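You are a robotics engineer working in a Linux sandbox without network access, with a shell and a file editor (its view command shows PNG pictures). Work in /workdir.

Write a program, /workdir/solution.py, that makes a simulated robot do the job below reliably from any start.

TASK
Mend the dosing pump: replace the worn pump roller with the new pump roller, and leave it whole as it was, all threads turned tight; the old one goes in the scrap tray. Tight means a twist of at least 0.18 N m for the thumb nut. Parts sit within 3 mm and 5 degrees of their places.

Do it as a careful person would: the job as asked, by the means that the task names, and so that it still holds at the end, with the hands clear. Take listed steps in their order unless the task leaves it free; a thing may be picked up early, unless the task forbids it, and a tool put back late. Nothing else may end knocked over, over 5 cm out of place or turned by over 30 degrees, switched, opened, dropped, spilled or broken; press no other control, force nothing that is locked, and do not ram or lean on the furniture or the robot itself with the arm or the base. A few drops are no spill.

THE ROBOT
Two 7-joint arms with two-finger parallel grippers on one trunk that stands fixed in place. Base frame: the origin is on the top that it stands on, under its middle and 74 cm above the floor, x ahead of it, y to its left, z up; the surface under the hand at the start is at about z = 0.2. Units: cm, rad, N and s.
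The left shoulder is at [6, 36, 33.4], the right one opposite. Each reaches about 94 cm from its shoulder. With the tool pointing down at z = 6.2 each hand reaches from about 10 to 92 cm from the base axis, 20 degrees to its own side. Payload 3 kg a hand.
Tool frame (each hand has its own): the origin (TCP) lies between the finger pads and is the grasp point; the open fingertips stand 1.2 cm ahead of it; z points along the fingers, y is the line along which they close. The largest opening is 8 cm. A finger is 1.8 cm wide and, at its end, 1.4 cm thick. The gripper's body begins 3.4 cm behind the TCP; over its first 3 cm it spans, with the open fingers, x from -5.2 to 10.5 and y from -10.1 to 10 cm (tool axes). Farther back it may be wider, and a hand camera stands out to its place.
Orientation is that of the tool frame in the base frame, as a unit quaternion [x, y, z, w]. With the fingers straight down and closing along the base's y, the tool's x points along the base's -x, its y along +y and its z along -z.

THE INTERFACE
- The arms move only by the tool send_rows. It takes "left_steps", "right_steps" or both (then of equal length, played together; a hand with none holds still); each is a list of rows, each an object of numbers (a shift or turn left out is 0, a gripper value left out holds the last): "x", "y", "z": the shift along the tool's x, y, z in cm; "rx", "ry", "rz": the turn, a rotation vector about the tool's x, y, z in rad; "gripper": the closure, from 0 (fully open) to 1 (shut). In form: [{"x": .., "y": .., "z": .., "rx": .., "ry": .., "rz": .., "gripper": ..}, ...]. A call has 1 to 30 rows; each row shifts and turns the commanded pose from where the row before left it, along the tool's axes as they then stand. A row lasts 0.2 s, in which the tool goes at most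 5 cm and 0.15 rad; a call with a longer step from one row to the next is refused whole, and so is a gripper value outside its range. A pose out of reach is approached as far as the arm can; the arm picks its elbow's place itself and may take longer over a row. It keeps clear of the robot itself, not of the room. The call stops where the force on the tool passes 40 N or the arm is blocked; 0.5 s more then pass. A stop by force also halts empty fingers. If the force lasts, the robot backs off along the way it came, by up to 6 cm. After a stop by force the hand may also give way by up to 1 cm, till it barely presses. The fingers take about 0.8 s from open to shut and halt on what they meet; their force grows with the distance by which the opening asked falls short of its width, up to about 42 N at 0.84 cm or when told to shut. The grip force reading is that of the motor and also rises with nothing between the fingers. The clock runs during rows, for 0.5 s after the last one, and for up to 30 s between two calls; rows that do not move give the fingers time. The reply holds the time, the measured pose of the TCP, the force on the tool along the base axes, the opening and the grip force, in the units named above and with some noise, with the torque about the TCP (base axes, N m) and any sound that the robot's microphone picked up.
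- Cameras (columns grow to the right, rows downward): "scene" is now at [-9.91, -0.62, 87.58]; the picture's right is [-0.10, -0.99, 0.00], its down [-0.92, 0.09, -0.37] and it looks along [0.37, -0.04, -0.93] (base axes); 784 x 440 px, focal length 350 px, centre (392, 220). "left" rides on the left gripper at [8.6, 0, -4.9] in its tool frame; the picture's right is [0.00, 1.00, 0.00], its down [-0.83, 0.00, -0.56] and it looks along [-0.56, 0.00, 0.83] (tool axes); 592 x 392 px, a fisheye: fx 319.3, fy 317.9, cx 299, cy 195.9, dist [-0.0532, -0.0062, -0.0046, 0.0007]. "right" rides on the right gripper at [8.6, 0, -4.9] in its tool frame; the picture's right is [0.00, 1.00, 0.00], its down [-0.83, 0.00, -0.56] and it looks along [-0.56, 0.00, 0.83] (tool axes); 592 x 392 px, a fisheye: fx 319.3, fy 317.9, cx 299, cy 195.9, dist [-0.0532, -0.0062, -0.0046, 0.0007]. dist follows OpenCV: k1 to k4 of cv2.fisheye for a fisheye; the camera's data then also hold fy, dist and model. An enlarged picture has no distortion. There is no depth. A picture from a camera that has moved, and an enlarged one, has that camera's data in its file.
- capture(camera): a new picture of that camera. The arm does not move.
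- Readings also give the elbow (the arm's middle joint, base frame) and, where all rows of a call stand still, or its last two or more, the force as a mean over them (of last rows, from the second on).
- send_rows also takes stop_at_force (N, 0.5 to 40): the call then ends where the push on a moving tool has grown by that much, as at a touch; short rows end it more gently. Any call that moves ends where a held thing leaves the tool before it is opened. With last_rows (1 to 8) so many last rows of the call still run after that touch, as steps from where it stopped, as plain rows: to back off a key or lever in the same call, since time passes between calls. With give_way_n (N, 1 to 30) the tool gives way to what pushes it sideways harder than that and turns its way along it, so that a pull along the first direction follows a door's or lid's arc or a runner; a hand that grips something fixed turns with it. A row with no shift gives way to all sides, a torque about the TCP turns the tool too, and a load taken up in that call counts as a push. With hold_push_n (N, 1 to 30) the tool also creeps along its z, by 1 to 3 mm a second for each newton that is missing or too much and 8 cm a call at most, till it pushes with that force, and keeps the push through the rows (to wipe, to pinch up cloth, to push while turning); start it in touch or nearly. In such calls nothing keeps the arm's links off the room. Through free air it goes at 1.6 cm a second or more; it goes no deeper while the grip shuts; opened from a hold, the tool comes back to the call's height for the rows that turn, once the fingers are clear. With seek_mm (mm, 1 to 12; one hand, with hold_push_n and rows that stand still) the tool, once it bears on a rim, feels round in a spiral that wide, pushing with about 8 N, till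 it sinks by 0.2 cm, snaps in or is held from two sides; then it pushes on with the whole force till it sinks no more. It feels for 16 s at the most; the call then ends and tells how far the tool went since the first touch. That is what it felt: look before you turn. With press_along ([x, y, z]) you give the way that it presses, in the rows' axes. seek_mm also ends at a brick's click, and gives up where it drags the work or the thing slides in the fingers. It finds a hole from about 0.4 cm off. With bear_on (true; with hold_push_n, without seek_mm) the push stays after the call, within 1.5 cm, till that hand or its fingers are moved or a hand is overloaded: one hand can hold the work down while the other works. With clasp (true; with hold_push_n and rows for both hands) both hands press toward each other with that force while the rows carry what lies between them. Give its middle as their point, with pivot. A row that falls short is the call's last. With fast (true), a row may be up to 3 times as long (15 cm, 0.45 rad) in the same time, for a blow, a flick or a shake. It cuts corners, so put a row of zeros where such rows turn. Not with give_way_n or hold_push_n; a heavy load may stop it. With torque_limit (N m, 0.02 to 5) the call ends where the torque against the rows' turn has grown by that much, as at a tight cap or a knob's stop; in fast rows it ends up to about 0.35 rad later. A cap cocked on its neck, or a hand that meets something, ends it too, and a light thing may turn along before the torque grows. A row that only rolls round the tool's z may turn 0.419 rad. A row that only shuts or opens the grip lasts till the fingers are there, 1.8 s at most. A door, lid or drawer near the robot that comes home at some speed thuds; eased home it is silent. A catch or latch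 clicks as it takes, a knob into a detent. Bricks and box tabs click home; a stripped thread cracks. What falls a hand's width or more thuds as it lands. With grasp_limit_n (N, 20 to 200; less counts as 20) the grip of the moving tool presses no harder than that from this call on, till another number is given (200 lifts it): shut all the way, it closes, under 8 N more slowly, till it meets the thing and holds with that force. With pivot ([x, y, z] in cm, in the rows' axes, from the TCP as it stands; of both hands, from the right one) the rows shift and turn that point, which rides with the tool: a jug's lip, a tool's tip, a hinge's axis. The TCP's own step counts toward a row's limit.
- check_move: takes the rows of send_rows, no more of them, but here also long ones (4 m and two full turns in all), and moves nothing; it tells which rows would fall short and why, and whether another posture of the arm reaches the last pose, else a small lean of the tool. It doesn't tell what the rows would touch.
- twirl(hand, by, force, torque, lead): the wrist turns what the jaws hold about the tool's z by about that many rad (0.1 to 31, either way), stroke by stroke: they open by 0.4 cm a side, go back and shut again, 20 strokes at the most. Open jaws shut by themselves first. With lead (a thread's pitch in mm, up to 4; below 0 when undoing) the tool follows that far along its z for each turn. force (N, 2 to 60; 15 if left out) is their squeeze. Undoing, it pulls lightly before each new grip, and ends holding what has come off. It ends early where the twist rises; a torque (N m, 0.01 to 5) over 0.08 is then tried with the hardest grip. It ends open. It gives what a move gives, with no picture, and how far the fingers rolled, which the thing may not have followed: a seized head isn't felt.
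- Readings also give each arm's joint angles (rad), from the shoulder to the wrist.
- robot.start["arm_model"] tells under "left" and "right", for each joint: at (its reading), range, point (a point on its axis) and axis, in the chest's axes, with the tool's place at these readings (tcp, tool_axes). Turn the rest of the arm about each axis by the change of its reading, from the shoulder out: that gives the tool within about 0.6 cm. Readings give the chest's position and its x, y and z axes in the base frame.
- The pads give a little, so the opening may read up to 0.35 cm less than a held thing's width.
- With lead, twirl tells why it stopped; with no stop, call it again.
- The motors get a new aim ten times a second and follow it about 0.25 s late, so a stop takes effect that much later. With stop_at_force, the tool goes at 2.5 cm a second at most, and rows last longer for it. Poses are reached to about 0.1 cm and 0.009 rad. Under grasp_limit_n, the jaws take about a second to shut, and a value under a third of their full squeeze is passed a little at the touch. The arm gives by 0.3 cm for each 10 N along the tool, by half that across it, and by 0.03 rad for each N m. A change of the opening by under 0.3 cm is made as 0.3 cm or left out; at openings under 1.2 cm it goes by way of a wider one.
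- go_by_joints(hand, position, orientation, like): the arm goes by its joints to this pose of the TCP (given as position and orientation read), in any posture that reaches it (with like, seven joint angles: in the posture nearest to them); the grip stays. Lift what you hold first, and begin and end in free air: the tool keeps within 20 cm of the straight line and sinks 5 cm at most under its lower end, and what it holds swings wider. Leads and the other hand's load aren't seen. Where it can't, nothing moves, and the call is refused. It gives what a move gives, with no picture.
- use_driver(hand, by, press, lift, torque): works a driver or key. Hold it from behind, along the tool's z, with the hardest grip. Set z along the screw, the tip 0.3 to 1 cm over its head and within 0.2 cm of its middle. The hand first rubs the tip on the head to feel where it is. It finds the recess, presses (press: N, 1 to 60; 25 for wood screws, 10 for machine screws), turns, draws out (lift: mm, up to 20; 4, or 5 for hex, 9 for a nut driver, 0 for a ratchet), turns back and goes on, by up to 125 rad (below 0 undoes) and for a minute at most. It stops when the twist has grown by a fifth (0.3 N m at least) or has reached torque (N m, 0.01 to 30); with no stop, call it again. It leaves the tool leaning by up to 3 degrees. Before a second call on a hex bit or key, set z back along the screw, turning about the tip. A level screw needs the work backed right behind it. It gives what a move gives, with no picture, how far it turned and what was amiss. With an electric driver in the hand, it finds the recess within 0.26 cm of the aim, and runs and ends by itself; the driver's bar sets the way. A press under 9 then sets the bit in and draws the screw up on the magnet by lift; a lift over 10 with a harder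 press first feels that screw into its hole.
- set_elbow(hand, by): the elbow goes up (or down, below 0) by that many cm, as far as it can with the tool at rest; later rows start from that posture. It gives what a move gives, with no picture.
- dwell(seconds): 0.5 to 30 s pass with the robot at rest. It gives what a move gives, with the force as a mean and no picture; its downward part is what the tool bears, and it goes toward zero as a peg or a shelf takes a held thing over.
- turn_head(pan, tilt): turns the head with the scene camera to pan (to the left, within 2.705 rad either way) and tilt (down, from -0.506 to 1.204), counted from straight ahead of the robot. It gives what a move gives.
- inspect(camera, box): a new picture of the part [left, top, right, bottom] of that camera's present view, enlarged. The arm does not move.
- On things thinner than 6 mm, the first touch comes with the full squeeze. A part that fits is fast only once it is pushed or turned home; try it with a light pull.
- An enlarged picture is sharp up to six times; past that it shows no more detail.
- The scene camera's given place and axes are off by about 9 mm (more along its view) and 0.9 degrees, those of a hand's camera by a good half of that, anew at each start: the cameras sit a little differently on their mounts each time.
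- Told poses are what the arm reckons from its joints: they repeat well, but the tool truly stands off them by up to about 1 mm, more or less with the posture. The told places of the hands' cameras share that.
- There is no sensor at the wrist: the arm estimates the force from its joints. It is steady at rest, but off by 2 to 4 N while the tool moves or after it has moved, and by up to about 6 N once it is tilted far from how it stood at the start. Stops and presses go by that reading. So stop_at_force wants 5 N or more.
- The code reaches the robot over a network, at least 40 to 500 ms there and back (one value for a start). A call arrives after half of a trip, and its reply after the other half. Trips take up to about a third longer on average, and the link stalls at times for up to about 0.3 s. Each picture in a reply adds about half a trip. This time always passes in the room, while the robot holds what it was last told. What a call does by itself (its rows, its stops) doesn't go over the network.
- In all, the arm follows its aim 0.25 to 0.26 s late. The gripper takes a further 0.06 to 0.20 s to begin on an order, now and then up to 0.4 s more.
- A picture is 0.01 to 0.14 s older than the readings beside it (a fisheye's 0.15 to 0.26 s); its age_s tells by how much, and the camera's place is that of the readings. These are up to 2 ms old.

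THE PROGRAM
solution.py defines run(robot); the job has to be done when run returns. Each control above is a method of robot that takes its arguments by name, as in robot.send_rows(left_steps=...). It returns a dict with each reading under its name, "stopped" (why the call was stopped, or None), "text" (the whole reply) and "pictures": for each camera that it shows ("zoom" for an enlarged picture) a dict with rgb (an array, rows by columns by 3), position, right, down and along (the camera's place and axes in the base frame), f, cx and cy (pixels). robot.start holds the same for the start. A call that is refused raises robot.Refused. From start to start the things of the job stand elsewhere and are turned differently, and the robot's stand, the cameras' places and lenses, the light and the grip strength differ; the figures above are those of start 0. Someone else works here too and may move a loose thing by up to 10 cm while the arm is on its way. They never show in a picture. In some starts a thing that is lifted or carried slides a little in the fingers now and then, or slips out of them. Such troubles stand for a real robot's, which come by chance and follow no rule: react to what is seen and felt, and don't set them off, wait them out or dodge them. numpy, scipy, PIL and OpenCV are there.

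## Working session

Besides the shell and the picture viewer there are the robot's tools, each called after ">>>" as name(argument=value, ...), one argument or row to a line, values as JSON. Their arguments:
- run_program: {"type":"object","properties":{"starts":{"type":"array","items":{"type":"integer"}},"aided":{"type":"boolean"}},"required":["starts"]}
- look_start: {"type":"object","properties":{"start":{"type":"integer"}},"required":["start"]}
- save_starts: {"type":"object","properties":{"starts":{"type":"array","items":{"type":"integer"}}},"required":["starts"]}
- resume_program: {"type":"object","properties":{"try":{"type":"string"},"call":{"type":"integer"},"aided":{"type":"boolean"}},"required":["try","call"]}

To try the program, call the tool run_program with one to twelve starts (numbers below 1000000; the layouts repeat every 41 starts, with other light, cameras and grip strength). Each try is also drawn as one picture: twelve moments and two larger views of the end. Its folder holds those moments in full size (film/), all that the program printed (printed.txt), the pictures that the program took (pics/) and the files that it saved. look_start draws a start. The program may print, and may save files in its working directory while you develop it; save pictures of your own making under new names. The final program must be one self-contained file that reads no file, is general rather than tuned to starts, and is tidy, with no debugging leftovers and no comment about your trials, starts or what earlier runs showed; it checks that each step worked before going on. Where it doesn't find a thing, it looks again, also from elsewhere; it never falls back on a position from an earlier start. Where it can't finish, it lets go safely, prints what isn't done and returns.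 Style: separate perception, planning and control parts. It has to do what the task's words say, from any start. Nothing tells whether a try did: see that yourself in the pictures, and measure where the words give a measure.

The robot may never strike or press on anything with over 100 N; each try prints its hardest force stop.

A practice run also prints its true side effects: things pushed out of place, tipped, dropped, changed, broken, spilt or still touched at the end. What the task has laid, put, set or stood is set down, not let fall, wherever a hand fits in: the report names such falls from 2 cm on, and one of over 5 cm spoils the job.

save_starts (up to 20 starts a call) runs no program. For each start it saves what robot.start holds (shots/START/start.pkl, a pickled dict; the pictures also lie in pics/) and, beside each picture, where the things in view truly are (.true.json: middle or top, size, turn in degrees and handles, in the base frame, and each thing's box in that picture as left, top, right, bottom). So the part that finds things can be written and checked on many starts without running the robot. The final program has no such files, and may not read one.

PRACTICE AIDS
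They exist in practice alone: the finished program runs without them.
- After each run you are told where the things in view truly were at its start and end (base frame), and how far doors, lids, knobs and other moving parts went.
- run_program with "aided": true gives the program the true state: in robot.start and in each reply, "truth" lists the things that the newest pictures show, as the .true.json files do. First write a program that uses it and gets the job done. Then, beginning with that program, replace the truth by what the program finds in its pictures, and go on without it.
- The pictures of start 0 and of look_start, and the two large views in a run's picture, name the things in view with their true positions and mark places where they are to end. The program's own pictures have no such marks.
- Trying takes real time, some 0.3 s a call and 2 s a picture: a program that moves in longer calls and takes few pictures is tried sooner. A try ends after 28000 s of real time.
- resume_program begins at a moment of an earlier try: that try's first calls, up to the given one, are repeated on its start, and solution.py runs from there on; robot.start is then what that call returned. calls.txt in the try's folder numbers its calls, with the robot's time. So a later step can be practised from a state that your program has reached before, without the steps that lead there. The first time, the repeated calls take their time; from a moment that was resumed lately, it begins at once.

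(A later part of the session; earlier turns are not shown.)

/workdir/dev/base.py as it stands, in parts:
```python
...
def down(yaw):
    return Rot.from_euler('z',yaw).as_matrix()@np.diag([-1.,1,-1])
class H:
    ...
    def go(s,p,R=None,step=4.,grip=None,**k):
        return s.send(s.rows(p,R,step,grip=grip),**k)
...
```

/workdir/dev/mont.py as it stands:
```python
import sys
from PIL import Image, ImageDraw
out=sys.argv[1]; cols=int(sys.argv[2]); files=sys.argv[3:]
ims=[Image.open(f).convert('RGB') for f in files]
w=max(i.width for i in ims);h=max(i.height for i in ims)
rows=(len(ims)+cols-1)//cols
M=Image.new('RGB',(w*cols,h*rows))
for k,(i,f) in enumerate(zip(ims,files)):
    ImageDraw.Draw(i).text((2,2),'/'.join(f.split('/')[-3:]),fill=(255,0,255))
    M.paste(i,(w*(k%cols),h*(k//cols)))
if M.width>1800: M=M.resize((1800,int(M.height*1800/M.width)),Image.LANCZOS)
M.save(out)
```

```bash
cd /workdir; grep -v "T pump\|T worn" runs/004_start0/printed.txt | cut -c1-620; ls runs/004_start0/pics; python3 dev/mont.py dev/a.png 3 $(ls runs/004_start0/pics/*.png | grep -v 000_)
```

```text
>> send_rows {} []
   time_s: 2.2 | position: [30.95, 10.41, 37.99] | orientation: [0.001, 1.0, 0.0, 0.002] | ft_force: [1.6, -0.1, -0.9] | moment: [0.02, 0.0, 0.09] | width: 7.99 | grip_force: 0.0 | joint angles: [0.744, -0.099, 0.325, 2.054, 0.031, 1.182, 1.056] | right joints allow a turn about the tool's z of: [1.047, -4.712]
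>> send_rows {} []
   time_s: 3.7 | position: [25.97, 10.55, 26.01] | orientation: [0.001, 1.0, 0.0, 0.0] | ft_force: [0.5, -0.3, 1.2] | moment: [0.08, -0.04, 0.01] | width: 7.99 | grip_force: 0.1 | joint angles: [0.777, -0.035, 0.387, 2.307, 0.017, 0.867, 1.155] | right joints allow a turn about the tool's z of: [0.873, -4.712]
>> send_rows {} []
   time_s: 4.5 | position: [25.94, 10.54, 25.94] | orientation: [0.001, 1.0, 0.0, 0.0] | ft_force: [0.7, -0.9, 1.2] | moment: [0.2, 0.04, 0.07] | width: 7.99 | grip_force: 0.0 | joint angles: [0.777, -0.033, 0.387, 2.307, 0.017, 0.866, 1.154] | right joints allow a turn about the tool's z of: [0.873, -4.712]
>> capture {'camera': 'right'} ['right']
   taken
      T thumb nut [26.0, 16.5, 9.1] -90.0 0
      T thumb nut [26.0, 4.5, 9.1] -90.0 0
>> send_rows {} []
   time_s: 5.7 | position: [26.06, 10.51, 20.03] | orientation: [-0.004, 1.0, 0.0, 0.0] | ft_force: [-0.6, 0.2, 1.0] | moment: [-0.11, -0.11, -0.02] | width: 7.99 | grip_force: 0.1 | joint angles: [0.773, 0.077, 0.389, 2.356, -0.044, 0.716, 1.187] | right joints allow a turn about the tool's z of: [0.873, -4.887]
>> send_rows {} []
   time_s: 6.6 | position: [25.96, 10.5, 20.05] | orientation: [0.001, 1.0, 0.0, 0.0] | ft_force: [0.0, 0.3, 0.8] | moment: [-0.04, -0.02, 0.06] | width: 7.99 | grip_force: 0.0 | joint angles: [0.775, 0.075, 0.389, 2.358, -0.044, 0.714, 1.197] | right joints allow a turn about the tool's z of: [0.873, -4.887]
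>> capture {'camera': 'right'} ['right']
   taken
      T thumb nut [26.0, 16.5, 9.1] -90.0 0
      T thumb nut [26.0, 4.5, 9.1] -90.0 0
>> send_rows {} []
   time_s: 7.9 | position: [25.95, 10.42, 14.92] | orientation: [0.0, 1.0, 0.0, 0.0] | ft_force: [0.1, -0.6, 0.4] | moment: [0.05, -0.07, 0.0] | width: 7.99 | grip_force: 0.1 | joint angles: [0.785, 0.188, 0.372, 2.379, -0.122, 0.59, 1.253] | right joints allow a turn about the tool's z of: [0.873, -5.411]
>> send_rows {} []
   time_s: 8.7 | position: [26.08, 10.53, 15.06] | orientation: [0.001, 1.0, 0.0, 0.0] | ft_force: [0.1, -0.3, 0.2] | moment: [-0.08, -0.13, -0.12] | width: 7.99 | grip_force: 0.2 | joint angles: [0.784, 0.188, 0.372, 2.375, -0.122, 0.593, 1.251] | right joints allow a turn about the tool's z of: [0.873, -5.411]
>> capture {'camera': 'right'} ['right']
   taken
      T thumb nut [26.0, 16.5, 9.1] -90.0 0
      T thumb nut [26.0, 4.5, 9.1] -90.0 0
>> inspect {'camera': 'right', 'box': [150, 100, 450, 300]} ['zoom']
   1.71 times; it has an f, cx and cy of its own
>> send_rows {} []
   time_s: 10.1 | position: [25.98, 4.46, 14.96] | orientation: [0.001, 1.0, 0.003, 0.0] | ft_force: [-0.6, 0.2, 0.5] | moment: [0.1, 0.03, 0.06] | width: 4.0 | grip_force: 0.1 | joint angles: [0.733, 0.049, 0.375, 2.566, -0.033, 0.525, 1.138] | right joints allow a turn about the tool's z of: [0.873, -4.712]
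>> capture {'camera': 'right'} ['right']
   taken
>> send_rows {} []
   time_s: 12.0 | position: [25.94, 4.49, 10.43] | orientation: [-0.003, 1.0, -0.001, -0.001] | ft_force: [-0.3, -0.3, 1.1] | moment: [0.11, -0.03, 0.06] | width: 4.0 | grip_force: 0.0 | joint angles: [0.747, 0.185, 0.34, 2.559, -0.152, 0.415, 1.215] | right joints allow a turn about the tool's z of: [0.873, -5.411]
>> send_rows {} []
   time_s: 12.8 | position: [26.07, 4.49, 10.57] | orientation: [0.001, 1.0, -0.001, -0.001] | ft_force: [-0.5, -0.3, 0.3] | moment: [-0.08, -0.05, -0.07] | width: 4.0 | grip_force: 0.0 | joint angles: [0.745, 0.182, 0.34, 2.557, -0.147, 0.419, 1.218] | right joints allow a turn about the tool's z of: [0.873, -5.411]
>> capture {'camera': 'right'} ['right']
   taken
>> twirl {'hand': 'right', 'by': -20, 'force': 25, 'lead': -1.0} []
   time_s: 88.2 | position: [26.03, 4.42, 10.88] | orientation: [0.568, 0.823, 0.0, 0.005] | ft_force: [-0.4, 0.0, -0.3] | mean force: [-0.24, -0.05, -0.38] | moment: [0.1, 0.02, -0.08] | width: 3.92 | grip_force: 0.1 | joint angles: [-0.182, 0.51, 1.189, 2.498, -0.885, 0.639, -3.342] | fingers rolled: -17.645 | strokes: 7
{'stopped': None, 'time_s': 88.2, 'chest position': [-0.0, 0.01, 33.4], 'chest axes': [[1.0, 0.0, 0.0], [0.0, 1.0, 0.0], [0.0, 0.0, 1.0]], 'head pan, tilt': [-0.101, 1.192], 'fingers rolled': -17.645, 'strokes': 7, 'truth': [{'name': 'pump roller', 'centre': [17.1, 14.5, 1.3], 'size': [2.0, 1.9, 2.2], 'yaw': 62.0, 'tilt': 10, 'foot_top_z': [-0.1, 2.6]}, {'name': 'pump roller', 'centre': [27.1, 8.6, 6.9], 'size': [2.0, 1.9, 2.2], 'yaw': -90.0, 'tilt': 0, 'foot_top_z': [5.8, 8.0]}, {'name': 'pump roller', 'centre': [27.1, 12.4, 6.9], 'size': [2.0, 1.9, 2.2], 'yaw': -90.0, 'tilt': 0, 'foot_top_z': [5.8, 8.0]}, {'nam
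>> capture {'camera': 'right'} ['right']
   taken
      T thumb nut [26.0, 16.5, 9.1] -90.0 0
      T thumb nut [26.0, 4.5, 9.4] -157.0 0
>> twirl {'hand': 'right', 'by': -20, 'force': 25, 'lead': -1.0} []
   time_s: 150.5 | position: [25.99, 4.48, 11.0] | orientation: [0.563, 0.827, 0.004, 0.004] | ft_force: [0.4, -0.3, 0.3] | mean force: [0.46, -0.45, 0.33] | moment: [0.05, -0.01, -0.06] | width: 3.92 | grip_force: 0.0 | joint angles: [-0.204, 0.531, 1.211, 2.498, -0.916, 0.649, -3.332] | fingers rolled: -12.566 | strokes: 5
{'stopped': None, 'time_s': 150.5, 'chest position': [-0.0, 0.01, 33.4], 'chest axes': [[1.0, 0.0, 0.0], [0.0, 1.0, 0.0], [0.0, 0.0, 1.0]], 'head pan, tilt': [-0.101, 1.192], 'fingers rolled': -12.566, 'strokes': 5, 'truth': [{'name': 'pump roller', 'centre': [17.1, 14.5, 1.3], 'size': [2.0, 1.9, 2.2], 'yaw': 62.0, 'tilt': 10, 'foot_top_z': [-0.1, 2.6]}, {'name': 'pump roller', 'centre': [27.1, 8.6, 6.9], 'size': [2.0, 1.9, 2.2], 'yaw': -90.0, 'tilt': 0, 'foot_top_z': [5.8, 8.0]}, {'name': 'pump roller', 'centre': [27.1, 12.4, 6.9], 'size': [2.0, 1.9, 2.2], 'yaw': -90.0, 'tilt': 0, 'foot_top_z': [5.8, 8.0]}, {'na
>> capture {'camera': 'right'} ['right']
   taken
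      T thumb nut [26.0, 16.5, 9.1] -90.0 0
      T thumb nut [26.0, 4.5, 9.6] -156.0 0
>> twirl {'hand': 'right', 'by': -20, 'force': 25, 'lead': -1.0} []
   time_s: 195.8 | position: [25.95, 4.53, 11.64] | orientation: [0.56, 0.828, 0.005, 0.001] | ft_force: [-0.7, -0.6, -1.0] | moment: [0.25, 0.0, 0.04] | width: 2.51 | grip_force: 24.7 | joint angles: [-0.239, 0.532, 1.25, 2.501, -0.911, 0.66, -3.342] | fingers rolled: -9.425 | strokes: 4 | stopped: it has come off its thread and is still held
{'stopped': 'it has come off its thread and is still held', 'time_s': 195.8, 'chest position': [-0.0, 0.01, 33.4], 'chest axes': [[1.0, 0.0, 0.0], [0.0, 1.0, 0.0], [0.0, 0.0, 1.0]], 'head pan, tilt': [-0.101, 1.192], 'fingers rolled': -9.425, 'strokes': 4, 'truth': [{'name': 'pump roller', 'centre': [17.1, 14.5, 1.3], 'size': [2.0, 1.9, 2.2], 'yaw': 62.0, 'tilt': 10, 'foot_top_z': [-0.1, 2.6]}, {'name': 'pump roller', 'centre': [27.1, 8.6, 6.9], 'size': [2.0, 1.9, 2.2], 'yaw': -90.0, 'tilt': 0, 'foot_top_z': [5.8, 8.0]}, {'name': 'pump roller', 'centre': [27.1, 12.4, 6.9], 'size': [2.0, 1.9, 2.2], 'yaw': -90.0, '
>> capture {'camera': 'right'} ['right']
   taken
      T thumb nut [26.0, 16.5, 9.1] -90.0 0
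      T thumb nut [26.0, 4.5, 10.2] 24.0 1
>> send_rows {'stop_at_force': 10} []
   time_s: 197.9 | position: [25.88, 4.52, 14.63] | orientation: [0.56, 0.828, 0.005, 0.001] | ft_force: [1.4, -0.8, -2.0] | moment: [0.19, 0.23, -0.04] | width: 2.48 | grip_force: 41.0 | joint angles: [-0.374, 0.508, 1.412, 2.512, -0.829, 0.714, -3.395] | right joints allow a turn about the tool's z of: [5.934, -0.349]
>> capture {'camera': 'right'} ['right']
   taken
      T thumb nut [26.0, 16.5, 9.1] -90.0 0
      T thumb nut [25.9, 4.5, 13.2] 24.0 1
>> inspect {'camera': 'right', 'box': [180, 232, 420, 392]} ['zoom']
   1.93 times; it has an f, cx and cy of its own
000_left.json
000_left.png
000_right.json
000_right.png
000_scene.json
000_scene.png
004_right.json
004_right.png
008_right.json
008_right.png
011_right.json
011_right.png
012_zoom.json
012_zoom.png
014_right.json
014_right.png
018_right.json
018_right.png
021_right.json
021_right.png
024_right.json
024_right.png
027_right.json
027_right.png
029_right.json
029_right.png
030_zoom.json
030_zoom.png
```

View /workdir/dev/a.png

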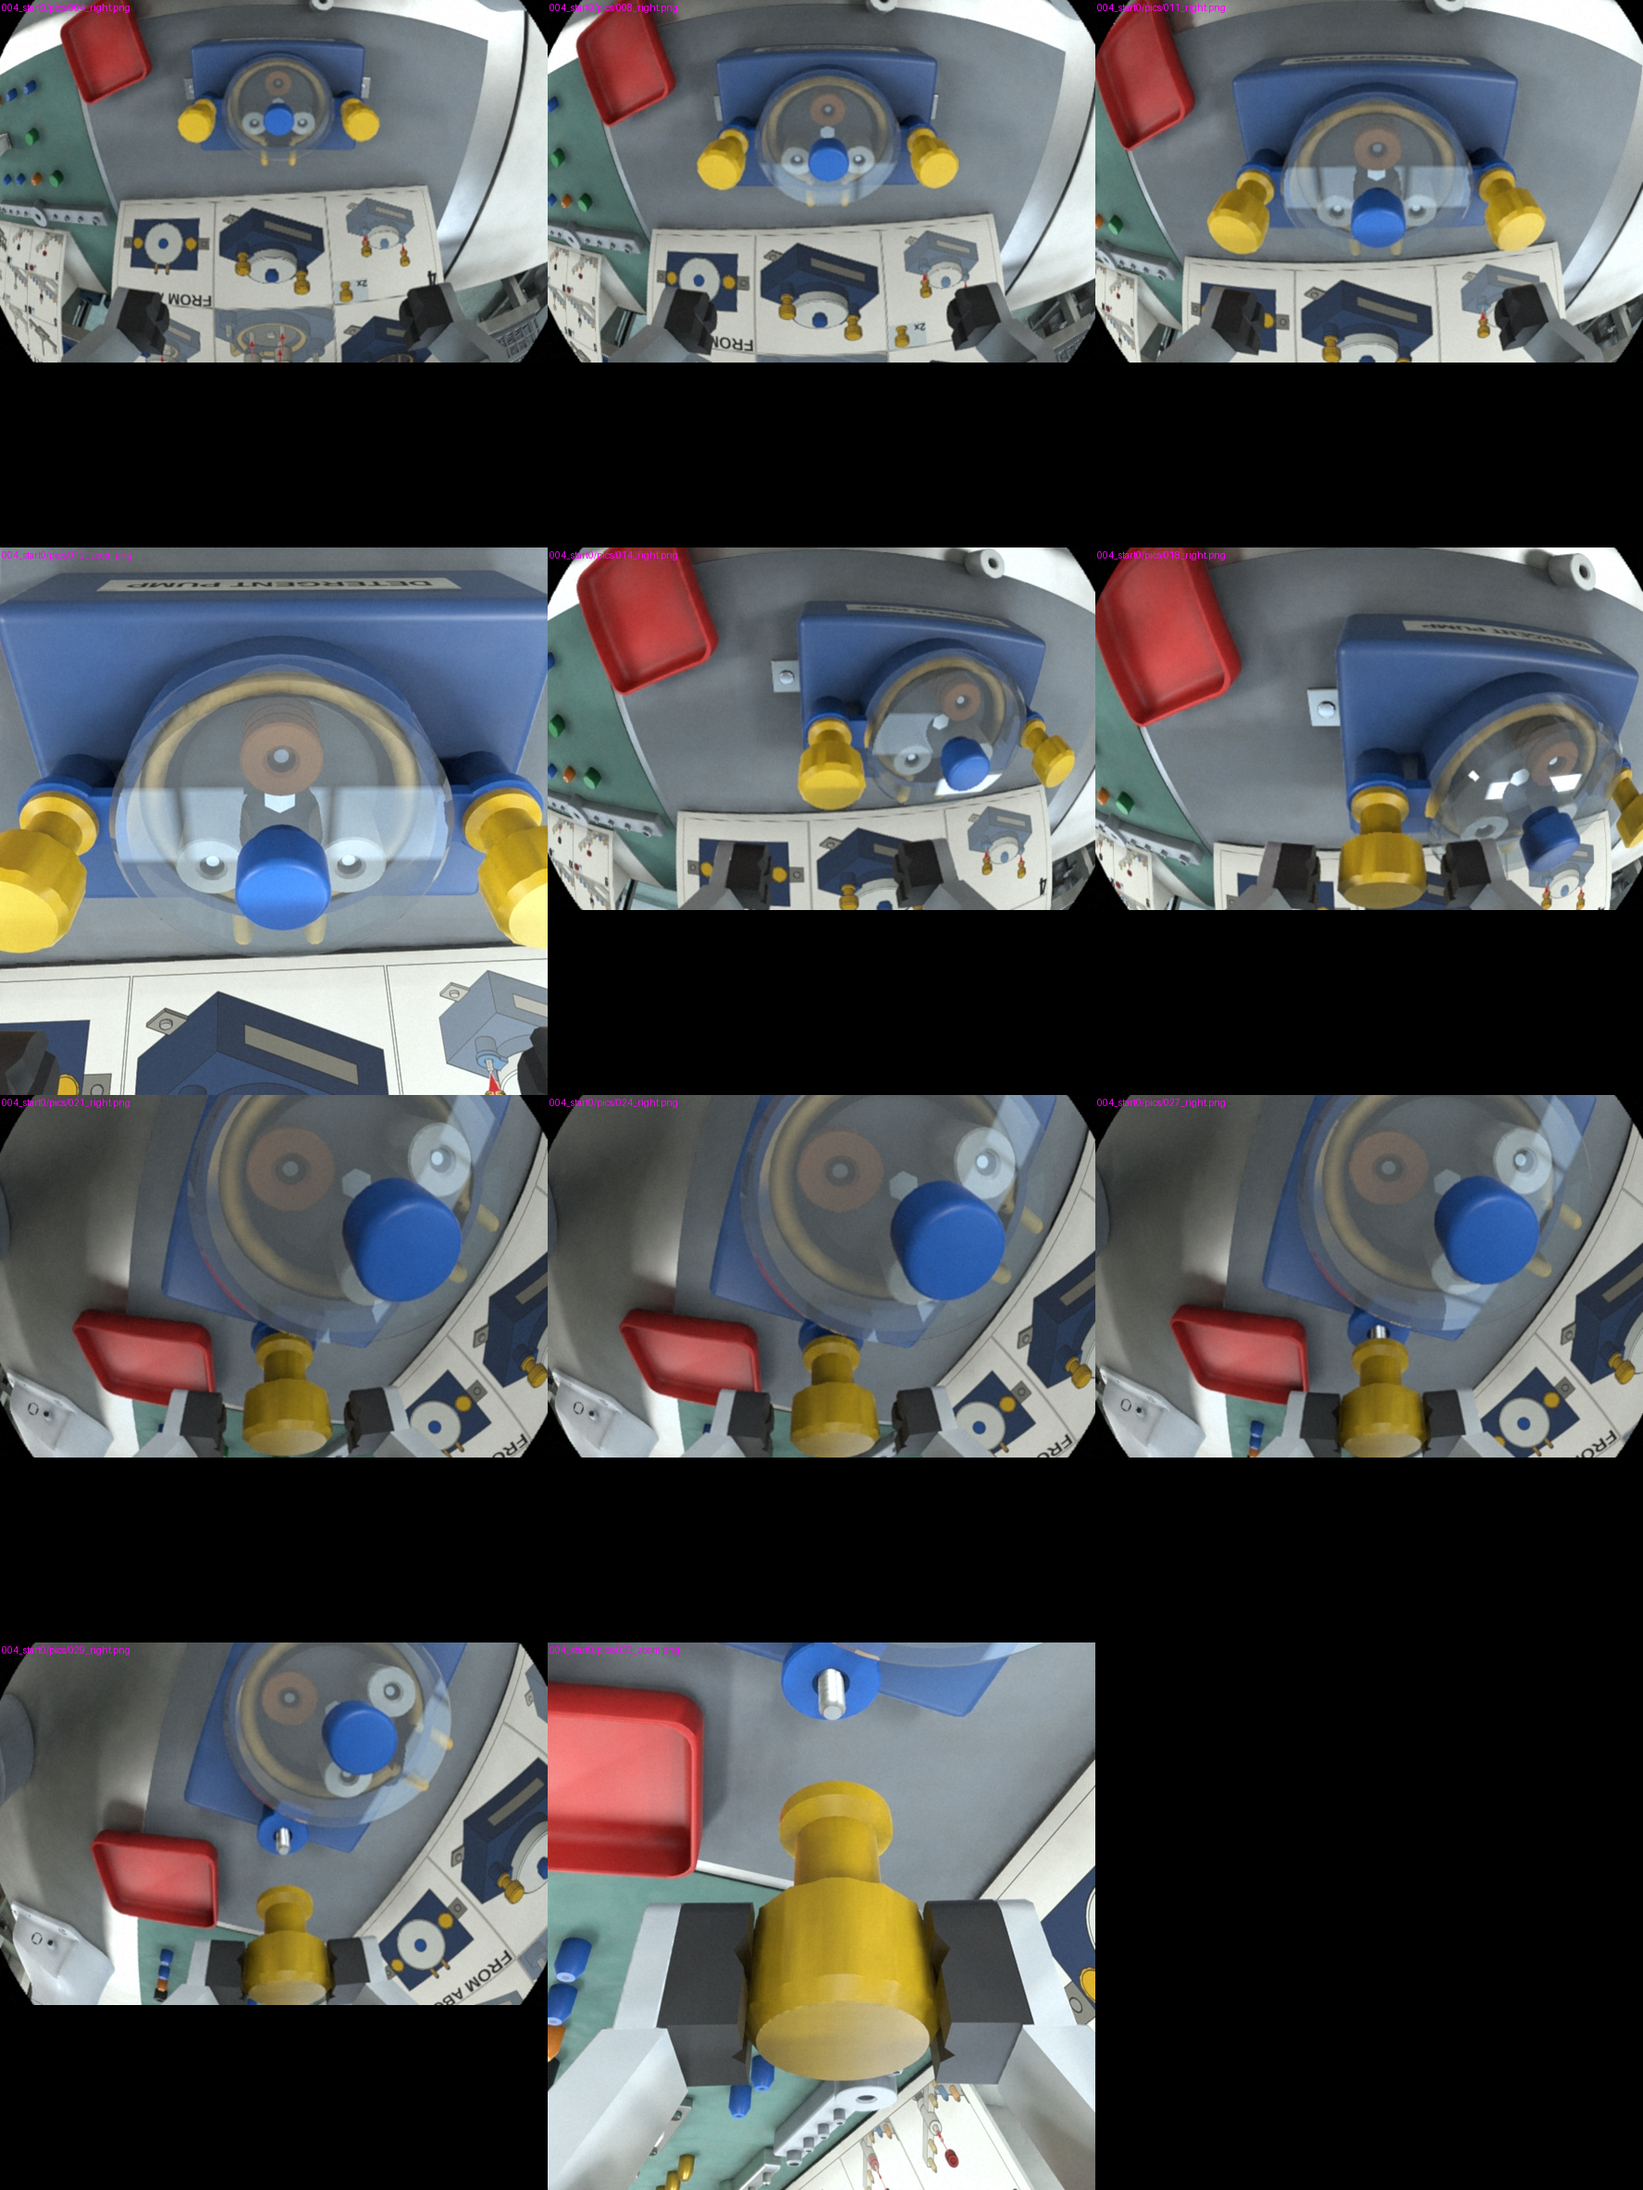

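```bash
cd /workdir && cat runs/004_start0/pics/004_right.json; echo; cat runs/004_start0/pics/011_right.json; echo; cat runs/004_start0/pics/012_zoom.json; echo;  cat runs/004_start0/pics/029_right.json; echo; cat runs/004_start0/pics/030_zoom.json; echo
cat dev/base.py > solution.py; cat >> solution.py <<'E'
import time
def run(robot):
    h=H(robot,'right'); l=H(robot,'left')
    def chk(h,p,yaw):
        R=down(yaw); rv=Rot.from_matrix(h.R.T@R).as_rotvec()
        v=h.R.T@(np.array([p[0],p[1],20])-h.p)
        rows=[dict(zip(('x','y','z','rx','ry','rz'),map(float,[*v,*rv]))),{'z':20-p[2]}]
        t=time.time()
        r=robot.check_move(**{h.n+'_steps':rows})
        print(h.n,p,yaw,round(time.time()-t,2),{k:v for k,v in r.items() if k not in('truth','pictures')})
    for p in ([13.3,24.4,2.4],[29.8,37.4,2.4],[31,41.5,10.4],[15.6,2.2,2.4]):
        for y in (0,1.57): chk(h,p,y)
    for p in ([21.4,53.3,2.4],[21.9,19,3],[31,35.5,10.4],[28.8,35.5,8.2]):
        for y in (0,1.57): chk(l,p,y)
    h.go([31,10,38],down(0))
    h.go([26,10,20],down(0))
    for rows in ([{}],[{}],[{}]*3,[{'x':0.02}],[{'x':0.02}],[{'x':0.02}],[{'x':0.05}],[{'x':-0.05}],[{'x':-0.05}],[{'x':-0.1}],[{'z':0.1}],[{'z':0.1}],[{'z':-0.1}],[{'z':1}],[{'z':-1}],[{'z':1}],[{'z':-1}],[{'y':1}],[{'y':-1}],[{'y':1},{},{},{}],[{'y':-1},{},{},{}]):
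        r=robot.send_rows(right_steps=rows)
        print(rows,r['right_position'],r['right_orientation'],r['right_ft_force'],r['right_moment'],r.get('right_mean force'))
    print(r.keys())
E
```

```text
{"position": [17.35, 10.64, 30.87], "right": [0.0, 1.0, -0.0003], "down": [0.8267, 0.0001, 0.5627], "along": [0.5627, -0.0003, -0.8267], "f": 319.3, "cx": 299.0, "cy": 195.9, "fy": 317.9, "dist": [-0.0532, -0.0062, -0.0046, 0.0007], "model": "fisheye", "age_s": 0.183}
{"position": [17.46, 10.59, 19.97], "right": [0.0001, 1.0, -0.0002], "down": [0.8266, 0.0, 0.5628], "along": [0.5628, -0.0002, -0.8266], "f": 319.3, "cx": 299.0, "cy": 195.9, "fy": 317.9, "dist": [-0.0532, -0.0062, -0.0046, 0.0007], "model": "fisheye", "age_s": 0.198}
{"position": [17.45, 10.59, 19.97], "right": [0.0, 1.0, -0.0003], "down": [0.8266, 0.0001, 0.5628], "along": [0.5628, -0.0002, -0.8266], "f": 546.2, "cx": 293.3, "cy": 286.9, "age_s": 0.198}
{"position": [22.6, 12.55, 19.56], "right": [0.9276, 0.3735, 0.0114], "down": [0.3034, -0.7708, 0.5602], "along": [0.218, -0.5162, -0.8283], "f": 319.3, "cx": 299.0, "cy": 195.9, "fy": 317.9, "dist": [-0.0532, -0.0062, -0.0046, 0.0007], "model": "fisheye", "age_s": 0.201}
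{"position": [22.61, 12.55, 19.56], "right": [0.9276, 0.3735, 0.0115], "down": [0.3034, -0.7708, 0.5602], "along": [0.2181, -0.5162, -0.8283], "f": 614.9, "cx": 292.9, "cy": 17.7, "age_s": 0.211}
```

>>> run_program(
  starts=[0],
)

```text
start 0: the program ran to its end; ended at 25 s after 39 calls; force stops 0; side effects: none; picture: runs/005_start0/film.png
truly, at the start (base frame, cm): pump roller middle [17.1, 14.5, 1.3], turned 62.0 degrees; pump roller middle [27.1, 8.6, 6.9], turned -90.0 degrees; pump roller middle [27.1, 12.4, 6.9], turned -90.0 degrees; pump cover middle [26.0, 10.5, 8.6], turned -90.0 degrees; thumb nut middle [26.0, 16.5, 9.1], turned -90.0 degrees; thumb nut middle [26.0, 4.5, 9.1], turned -90.0 degrees; worn pump roller middle [23.8, 10.5, 6.9], turned -90.0 degrees; doser scrap top [19.6, -8.2, 0.6], turned -76.0 degrees; coffee cup middle [81.2, -3.9, 17.3], turned -20.0 degrees; dosing pump leaflet middle [49.3, 10.0, 13.5], turned -87.0 degrees; onion end middle [80.0, 14.1, 15.9], turned -70.0 degrees; saucer middle [79.0, -17.0, 14.9], turned -90.0 degrees; carrot end middle [85.9, 13.2, 15.8], turned -79.0 degrees; dinner plate middle [83.5, 16.5, 15.2], turned -50.0 degrees; cabbage stalk middle [83.0, 19.0, 16.0], turned -90.0 degrees; cutlery cup middle [78.0, -32.5, 20.3], turned -90.0 degrees
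truly, at the end (base frame, cm): pump roller middle [17.1, 14.5, 1.3], turned 62.0 degrees; pump roller middle [27.1, 8.6, 6.9], turned -90.0 degrees; pump roller middle [27.1, 12.4, 6.9], turned -90.0 degrees; pump cover middle [26.0, 10.5, 8.6], turned -90.0 degrees; thumb nut middle [26.0, 16.5, 9.1], turned -90.0 degrees; thumb nut middle [26.0, 4.5, 9.1], turned -90.0 degrees; worn pump roller middle [23.8, 10.5, 6.9], turned -90.0 degrees; doser scrap top [19.6, -8.2, 0.6], turned -76.0 degrees; dosing pump leaflet middle [49.3, 10.0, 13.5], turned -87.0 degrees; scrap tray middle [19.6, -8.2, 1.3], turned -76.0 degrees; wash jet middle [21.7, -23.0, 1.1], turned -90.0 degrees; flushing cap middle [36.7, -23.0, 1.0], turned -90.0 degrees; flushing cap middle [29.2, -25.5, 1.0], turned -90.0 degrees; wash jet middle [21.7, -28.5, 1.1], turned -90.0 degrees; drive jet middle [36.7, -28.5, 1.1], turned -90.0 degrees
, 0.0, 0.0] [0.4, -0.7, 0.0] [0.07, -0.02, -0.04] [0.35, -0.75, 0.2]
[{}, {}, {}] [26.0, 9.96, 20.06] [0.001, 1.0, 0.0, 0.0] [0.3, -0.8, 0.4] [0.09, -0.04, -0.04] [0.37, -0.76, 0.19]
[{'x': 0.02}] [26.0, 9.96, 20.06] [0.001, 1.0, 0.0, 0.0] [0.4, -0.6, 0.3] [0.07, -0.03, -0.04] None
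[{'x': 0.02}] [26.0, 9.96, 20.06] [0.001, 1.0, 0.0, 0.0] [0.4, -0.7, 0.2] [0.07, -0.03, -0.03] None
[{'x': 0.02}] [26.0, 9.96, 20.06] [0.001, 1.0, 0.0, 0.0] [0.4, -0.7, 0.1] [0.09, -0.03, -0.04] None
[{'x': 0.05}] [25.92, 9.97, 20.07] [0.001, 1.0, 0.0, 0.0] [0.5, -0.7, 0.0] [0.2, 0.02, -0.04] None
[{'x': -0.05}] [25.92, 9.97, 20.07] [0.001, 1.0, 0.0, 0.0] [0.4, -0.9, -0.1] [0.22, 0.01, -0.04] None
[{'x': -0.05}] [26.0, 9.97, 20.07] [0.001, 1.0, 0.0, 0.0] [0.0, -1.0, -0.5] [0.13, -0.06, -0.03] None
[{'x': -0.1}] [26.09, 9.94, 20.03] [0.001, 1.0, 0.0, 0.0] [-0.3, -1.0, -0.4] [0.08, 0.1, -0.01] None
[{'z': 0.1}] [26.12, 10.07, 19.93] [0.001, 1.0, 0.0, 0.0] [-0.4, -1.1, -0.4] [0.11, -0.02, 0.1] None
[{'z': 0.1}] [26.11, 10.0, 19.82] [0.001, 1.0, 0.0, 0.0] [-0.5, -0.7, 0.1] [0.12, -0.03, -0.03] None
[{'z': -0.1}] [26.09, 10.03, 19.92] [0.001, 1.0, 0.0, 0.0] [-0.8, -1.5, -0.2] [0.14, -0.03, -0.06] None
[{'z': 1}] [26.1, 10.02, 18.9] [0.001, 1.0, 0.0, 0.0] [-0.3, -0.3, 0.3] [0.07, -0.19, 0.07] None
[{'z': -1}] [26.08, 9.96, 19.93] [0.0, 1.0, 0.0, 0.0] [0.9, -0.1, -0.4] [0.04, 0.28, -0.19] None
[{'z': 1}] [26.1, 9.95, 18.95] [0.001, 1.0, 0.0, 0.0] [0.5, -0.6, 1.3] [0.14, 0.05, 0.09] None
[{'z': -1}] [26.07, 9.94, 19.94] [0.0, 1.0, 0.0, 0.0] [0.2, 0.1, -0.1] [-0.12, 0.09, -0.09] None
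[{'y': 1}] [26.06, 10.97, 19.87] [0.001, 1.0, -0.001, 0.0] [0.0, -1.5, -0.1] [0.2, -0.2, 0.03] None
[{'y': -1}] [26.06, 9.95, 19.92] [0.0, 1.0, 0.0, 0.0] [0.1, 0.1, -0.5] [0.01, 0.07, 0.03] None
[{'y': 1}, {}, {}, {}] [26.09, 10.96, 19.9] [0.001, 1.0, 0.0, 0.0] [-0.1, -0.9, 0.0] [0.11, -0.05, -0.04] [-0.02, -0.78, -0.01]
[{'y': -1}, {}, {}, {}] [26.09, 9.99, 19.93] [0.0, 1.0, 0.0, 0.0] [0.5, -0.6, 0.1] [0.05, 0.13, -0.03] [0.44, -0.73, 0.15]
dict_keys(['stopped', 'text', 'time_s', 'left_position', 'left_orientation', 'left_ft_force', 'left_mean force', 'left_moment', 'left_width', 'left_grip_force', 'left_joint angles', 'left_elbow', 'right_position', 'right_orientation', 'right_ft_force', 'right_mean force', 'right_moment', 'right_width', 'right_grip_force', 'right_joint angles', 'right_elbow', "right joints allow a turn about the tool's z of", 'chest position', 'chest axes', 'head pan, tilt', 'pictures'])
```

```bash
cd /workdir; cut -c1-900 runs/005_start0/printed.txt | head -17
```

```text
right [13.3, 24.4, 2.4] 0 0.43 {'stopped': None, 'text': 'right hand would fall short: row 1, 2 (row 1: the arm would meet the other arm; short by 5.7 cm and 0.0 rad; no clear posture reaches the last pose from here)', 'right hand would fall short': 'row 1, 2 (row 1: the arm would meet the other arm; short by 5.7 cm and 0.0 rad; no clear posture reaches the last pose from here)'}
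right [13.3, 24.4, 2.4] 1.57 0.39 {'stopped': None, 'text': 'right hand would fall short: row 1, 2 (row 1: the arm would meet the other arm; short by 11.2 cm and 0.314 rad; no clear posture reaches the last pose from here; it does with the tool turned by [0.367, 0.367, 0.0] rad about the base axes)', 'right hand would fall short': 'row 1, 2 (row 1: the arm would meet the other arm; short by 11.2 cm and 0.314 rad; no clear posture reaches the last pose from here; it does with the tool turned by [0.367, 0.367, 0.0] rad about the base axes)'}
right [29.8, 37.4, 2.4] 0 0.14 {'stopped': None, 'text': 'every row is in reach', 'every row is in reach': ''}
right [29.8, 37.4, 2.4] 1.57 0.12 {'stopped': None, 'text': 'every row is in reach', 'every row is in reach': ''}
right [31, 41.5, 10.4] 0 0.4 {'stopped': None, 'text': 'right hand would fall short: row 1, 2 (row 1: the arm is stretched; short by 1.7 cm and 0.0 rad; no clear posture reaches the last pose from here; it does with the tool turned by [0.524, 0.0, 0.0] rad about the base axes)', 'right hand would fall short': 'row 1, 2 (row 1: the arm is stretched; short by 1.7 cm and 0.0 rad; no clear posture reaches the last pose from here; it does with the tool turned by [0.524, 0.0, 0.0] rad about the base axes)'}
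right [31, 41.5, 10.4] 1.57 0.36 {'stopped': None, 'text': 'right hand would fall short: row 1, 2 (row 1: the arm is stretched; short by 1.7 cm and 0.052 rad; no clear posture reaches the last pose from here; it does with the tool turned by [0.524, 0.0, 0.0] rad about the base axes)', 'right hand would fall short': 'row 1, 2 (row 1: the arm is stretched; short by 1.7 cm and 0.052 rad; no clear posture reaches the last pose from here; it does with the tool turned by [0.524, 0.0, 0.0] rad about the base axes)'}
right [15.6, 2.2, 2.4] 0 0.12 {'stopped': None, 'text': 'every row is in reach', 'every row is in reach': ''}
right [15.6, 2.2, 2.4] 1.57 0.11 {'stopped': None, 'text': 'every row is in reach', 'every row is in reach': ''}
left [21.4, 53.3, 2.4] 0 0.25 {'stopped': None, 'text': "left hand would fall short: row 1, 2 (row 1: the arm would meet the robot's body; short by 3.1 cm and 0.0 rad; another posture of the arm reaches the last pose)", 'left hand would fall short': "row 1, 2 (row 1: the arm would meet the robot's body; short by 3.1 cm and 0.0 rad; another posture of the arm reaches the last pose)"}
left [21.4, 53.3, 2.4] 1.57 0.26 {'stopped': None, 'text': 'left hand would fall short: row 1, 2 (row 1: joint 2, 4 at its end (1 is at the shoulder); short by 1.8 cm and 0.087 rad; another posture of the arm reaches the last pose)', 'left hand would fall short': 'row 1, 2 (row 1: joint 2, 4 at its end (1 is at the shoulder); short by 1.8 cm and 0.087 rad; another posture of the arm reaches the last pose)'}
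left [21.9, 19, 3] 0 0.26 {'stopped': None, 'text': 'left hand would fall short: row 1, 2 (row 1: joint 2, 4 at its end (1 is at the shoulder); short by 5.8 cm and 0.0 rad; another posture of the arm reaches the last pose)', 'left hand would fall short': 'row 1, 2 (row 1: joint 2, 4 at its end (1 is at the shoulder); short by 5.8 cm and 0.0 rad; another posture of the arm reaches the last pose)'}
left [21.9, 19, 3] 1.57 0.28 {'stopped': None, 'text': 'left hand would fall short: row 1, 2 (row 1: joint 2, 4 at its end (1 is at the shoulder); short by 5.7 cm and 0.209 rad; another posture of the arm reaches the last pose)', 'left hand would fall short': 'row 1, 2 (row 1: joint 2, 4 at its end (1 is at the shoulder); short by 5.7 cm and 0.209 rad; another posture of the arm reaches the last pose)'}
left [31, 35.5, 10.4] 0 0.25 {'stopped': None, 'text': "left hand would fall short: row 1, 2 (row 1: the arm would meet the robot's body; short by 1.3 cm and 0.0 rad; another posture of the arm reaches the last pose)", 'left hand would fall short': "row 1, 2 (row 1: the arm would meet the robot's body; short by 1.3 cm and 0.0 rad; another posture of the arm reaches the last pose)"}
left [31, 35.5, 10.4] 1.57 0.27 {'stopped': None, 'text': "left hand would fall short: row 1, 2 (row 1: the arm would meet the robot's body; short by 1.3 cm and 0.07 rad; another posture of the arm reaches the last pose)", 'left hand would fall short': "row 1, 2 (row 1: the arm would meet the robot's body; short by 1.3 cm and 0.07 rad; another posture of the arm reaches the last pose)"}
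left [28.8, 35.5, 8.2] 0 0.23 {'stopped': None, 'text': "left hand would fall short: row 1, 2 (row 1: the arm would meet the robot's body; short by 3.8 cm and 0.0 rad; another posture of the arm reaches the last pose)", 'left hand would fall short': "row 1, 2 (row 1: the arm would meet the robot's body; short by 3.8 cm and 0.0 rad; another posture of the arm reaches the last pose)"}
left [28.8, 35.5, 8.2] 1.57 0.29 {'stopped': None, 'text': "left hand would fall short: row 1, 2 (row 1: the arm would meet the robot's body; short by 3.8 cm and 0.209 rad; another posture of the arm reaches the last pose)", 'left hand would fall short': "row 1, 2 (row 1: the arm would meet the robot's body; short by 3.8 cm and 0.209 rad; another posture of the arm reaches the last pose)"}
>> send_rows {} []
```

View /workdir/runs/004_start0/film.png

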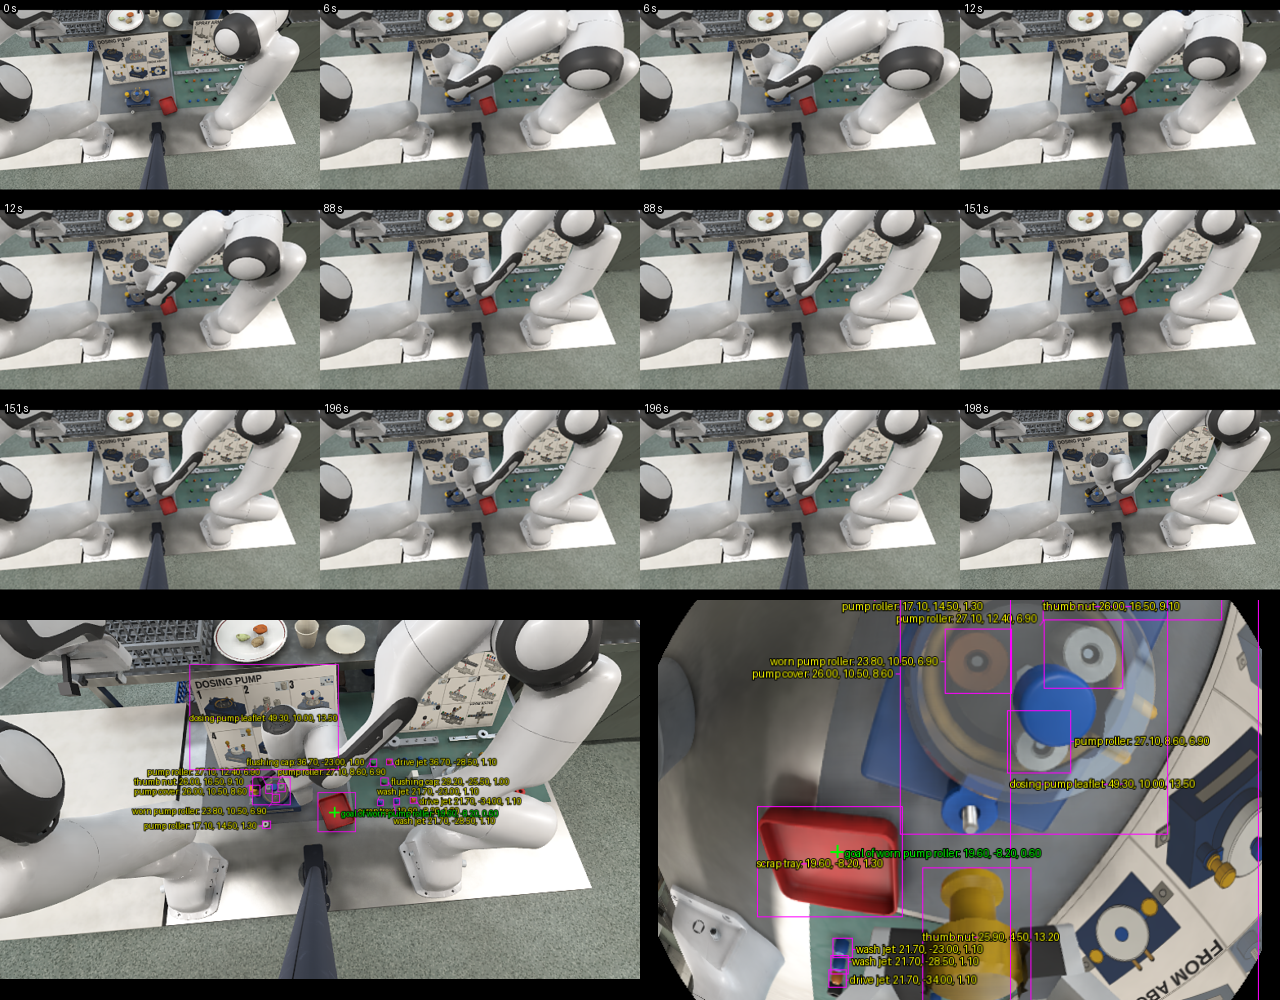

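```bash
cd /workdir && ls -la --time-style=full-iso runs/004_start0 runs/004_start0/film | head -40
```

```text
runs/004_start0:
total 1420
drwxr-xr-x 4 agent agent    4096 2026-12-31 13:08:11.704903314 +0000 .
drwxr-xr-x 5 agent agent    4096 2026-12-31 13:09:21.680905871 +0000 ..
-rw-r--r-- 1 agent agent     453 1970-01-01 00:00:00.000000000 +0000 calls.txt
drwxr-xr-x 2 agent agent    4096 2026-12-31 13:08:11.692903313 +0000 film
-rw-r--r-- 1 agent agent 1411576 1970-01-01 00:00:00.000000000 +0000 film.png
drwxr-xr-x 2 agent agent    4096 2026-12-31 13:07:52.796320643 +0000 pics
-rw-r--r-- 1 agent agent   14732 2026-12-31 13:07:52.804902623 +0000 printed.txt
-rw-r--r-- 1 agent agent    3114 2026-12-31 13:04:53.367398848 +0000 solution.py

runs/004_start0/film:
total 3352
drwxr-xr-x 2 agent agent   4096 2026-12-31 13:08:11.692903313 +0000 .
drwxr-xr-x 4 agent agent   4096 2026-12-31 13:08:11.704903314 +0000 ..
-rw-r--r-- 1 agent agent 329805 1970-01-01 00:00:00.000000000 +0000 00_0s.png
-rw-r--r-- 1 agent agent 267972 1970-01-01 00:00:00.000000000 +0000 01_6s.png
-rw-r--r-- 1 agent agent 267972 1970-01-01 00:00:00.000000000 +0000 02_6s.png
-rw-r--r-- 1 agent agent 272379 1970-01-01 00:00:00.000000000 +0000 03_12s.png
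-rw-r--r-- 1 agent agent 272379 1970-01-01 00:00:00.000000000 +0000 04_12s.png
-rw-r--r-- 1 agent agent 276240 1970-01-01 00:00:00.000000000 +0000 05_88s.png
-rw-r--r-- 1 agent agent 276240 1970-01-01 00:00:00.000000000 +0000 06_88s.png
-rw-r--r-- 1 agent agent 276182 1970-01-01 00:00:00.000000000 +0000 07_151s.png
-rw-r--r-- 1 agent agent 276182 1970-01-01 00:00:00.000000000 +0000 08_151s.png
-rw-r--r-- 1 agent agent 276483 1970-01-01 00:00:00.000000000 +0000 09_196s.png
-rw-r--r-- 1 agent agent 276483 1970-01-01 00:00:00.000000000 +0000 10_196s.png
-rw-r--r-- 1 agent agent 330170 1970-01-01 00:00:00.000000000 +0000 11_198s.png
```

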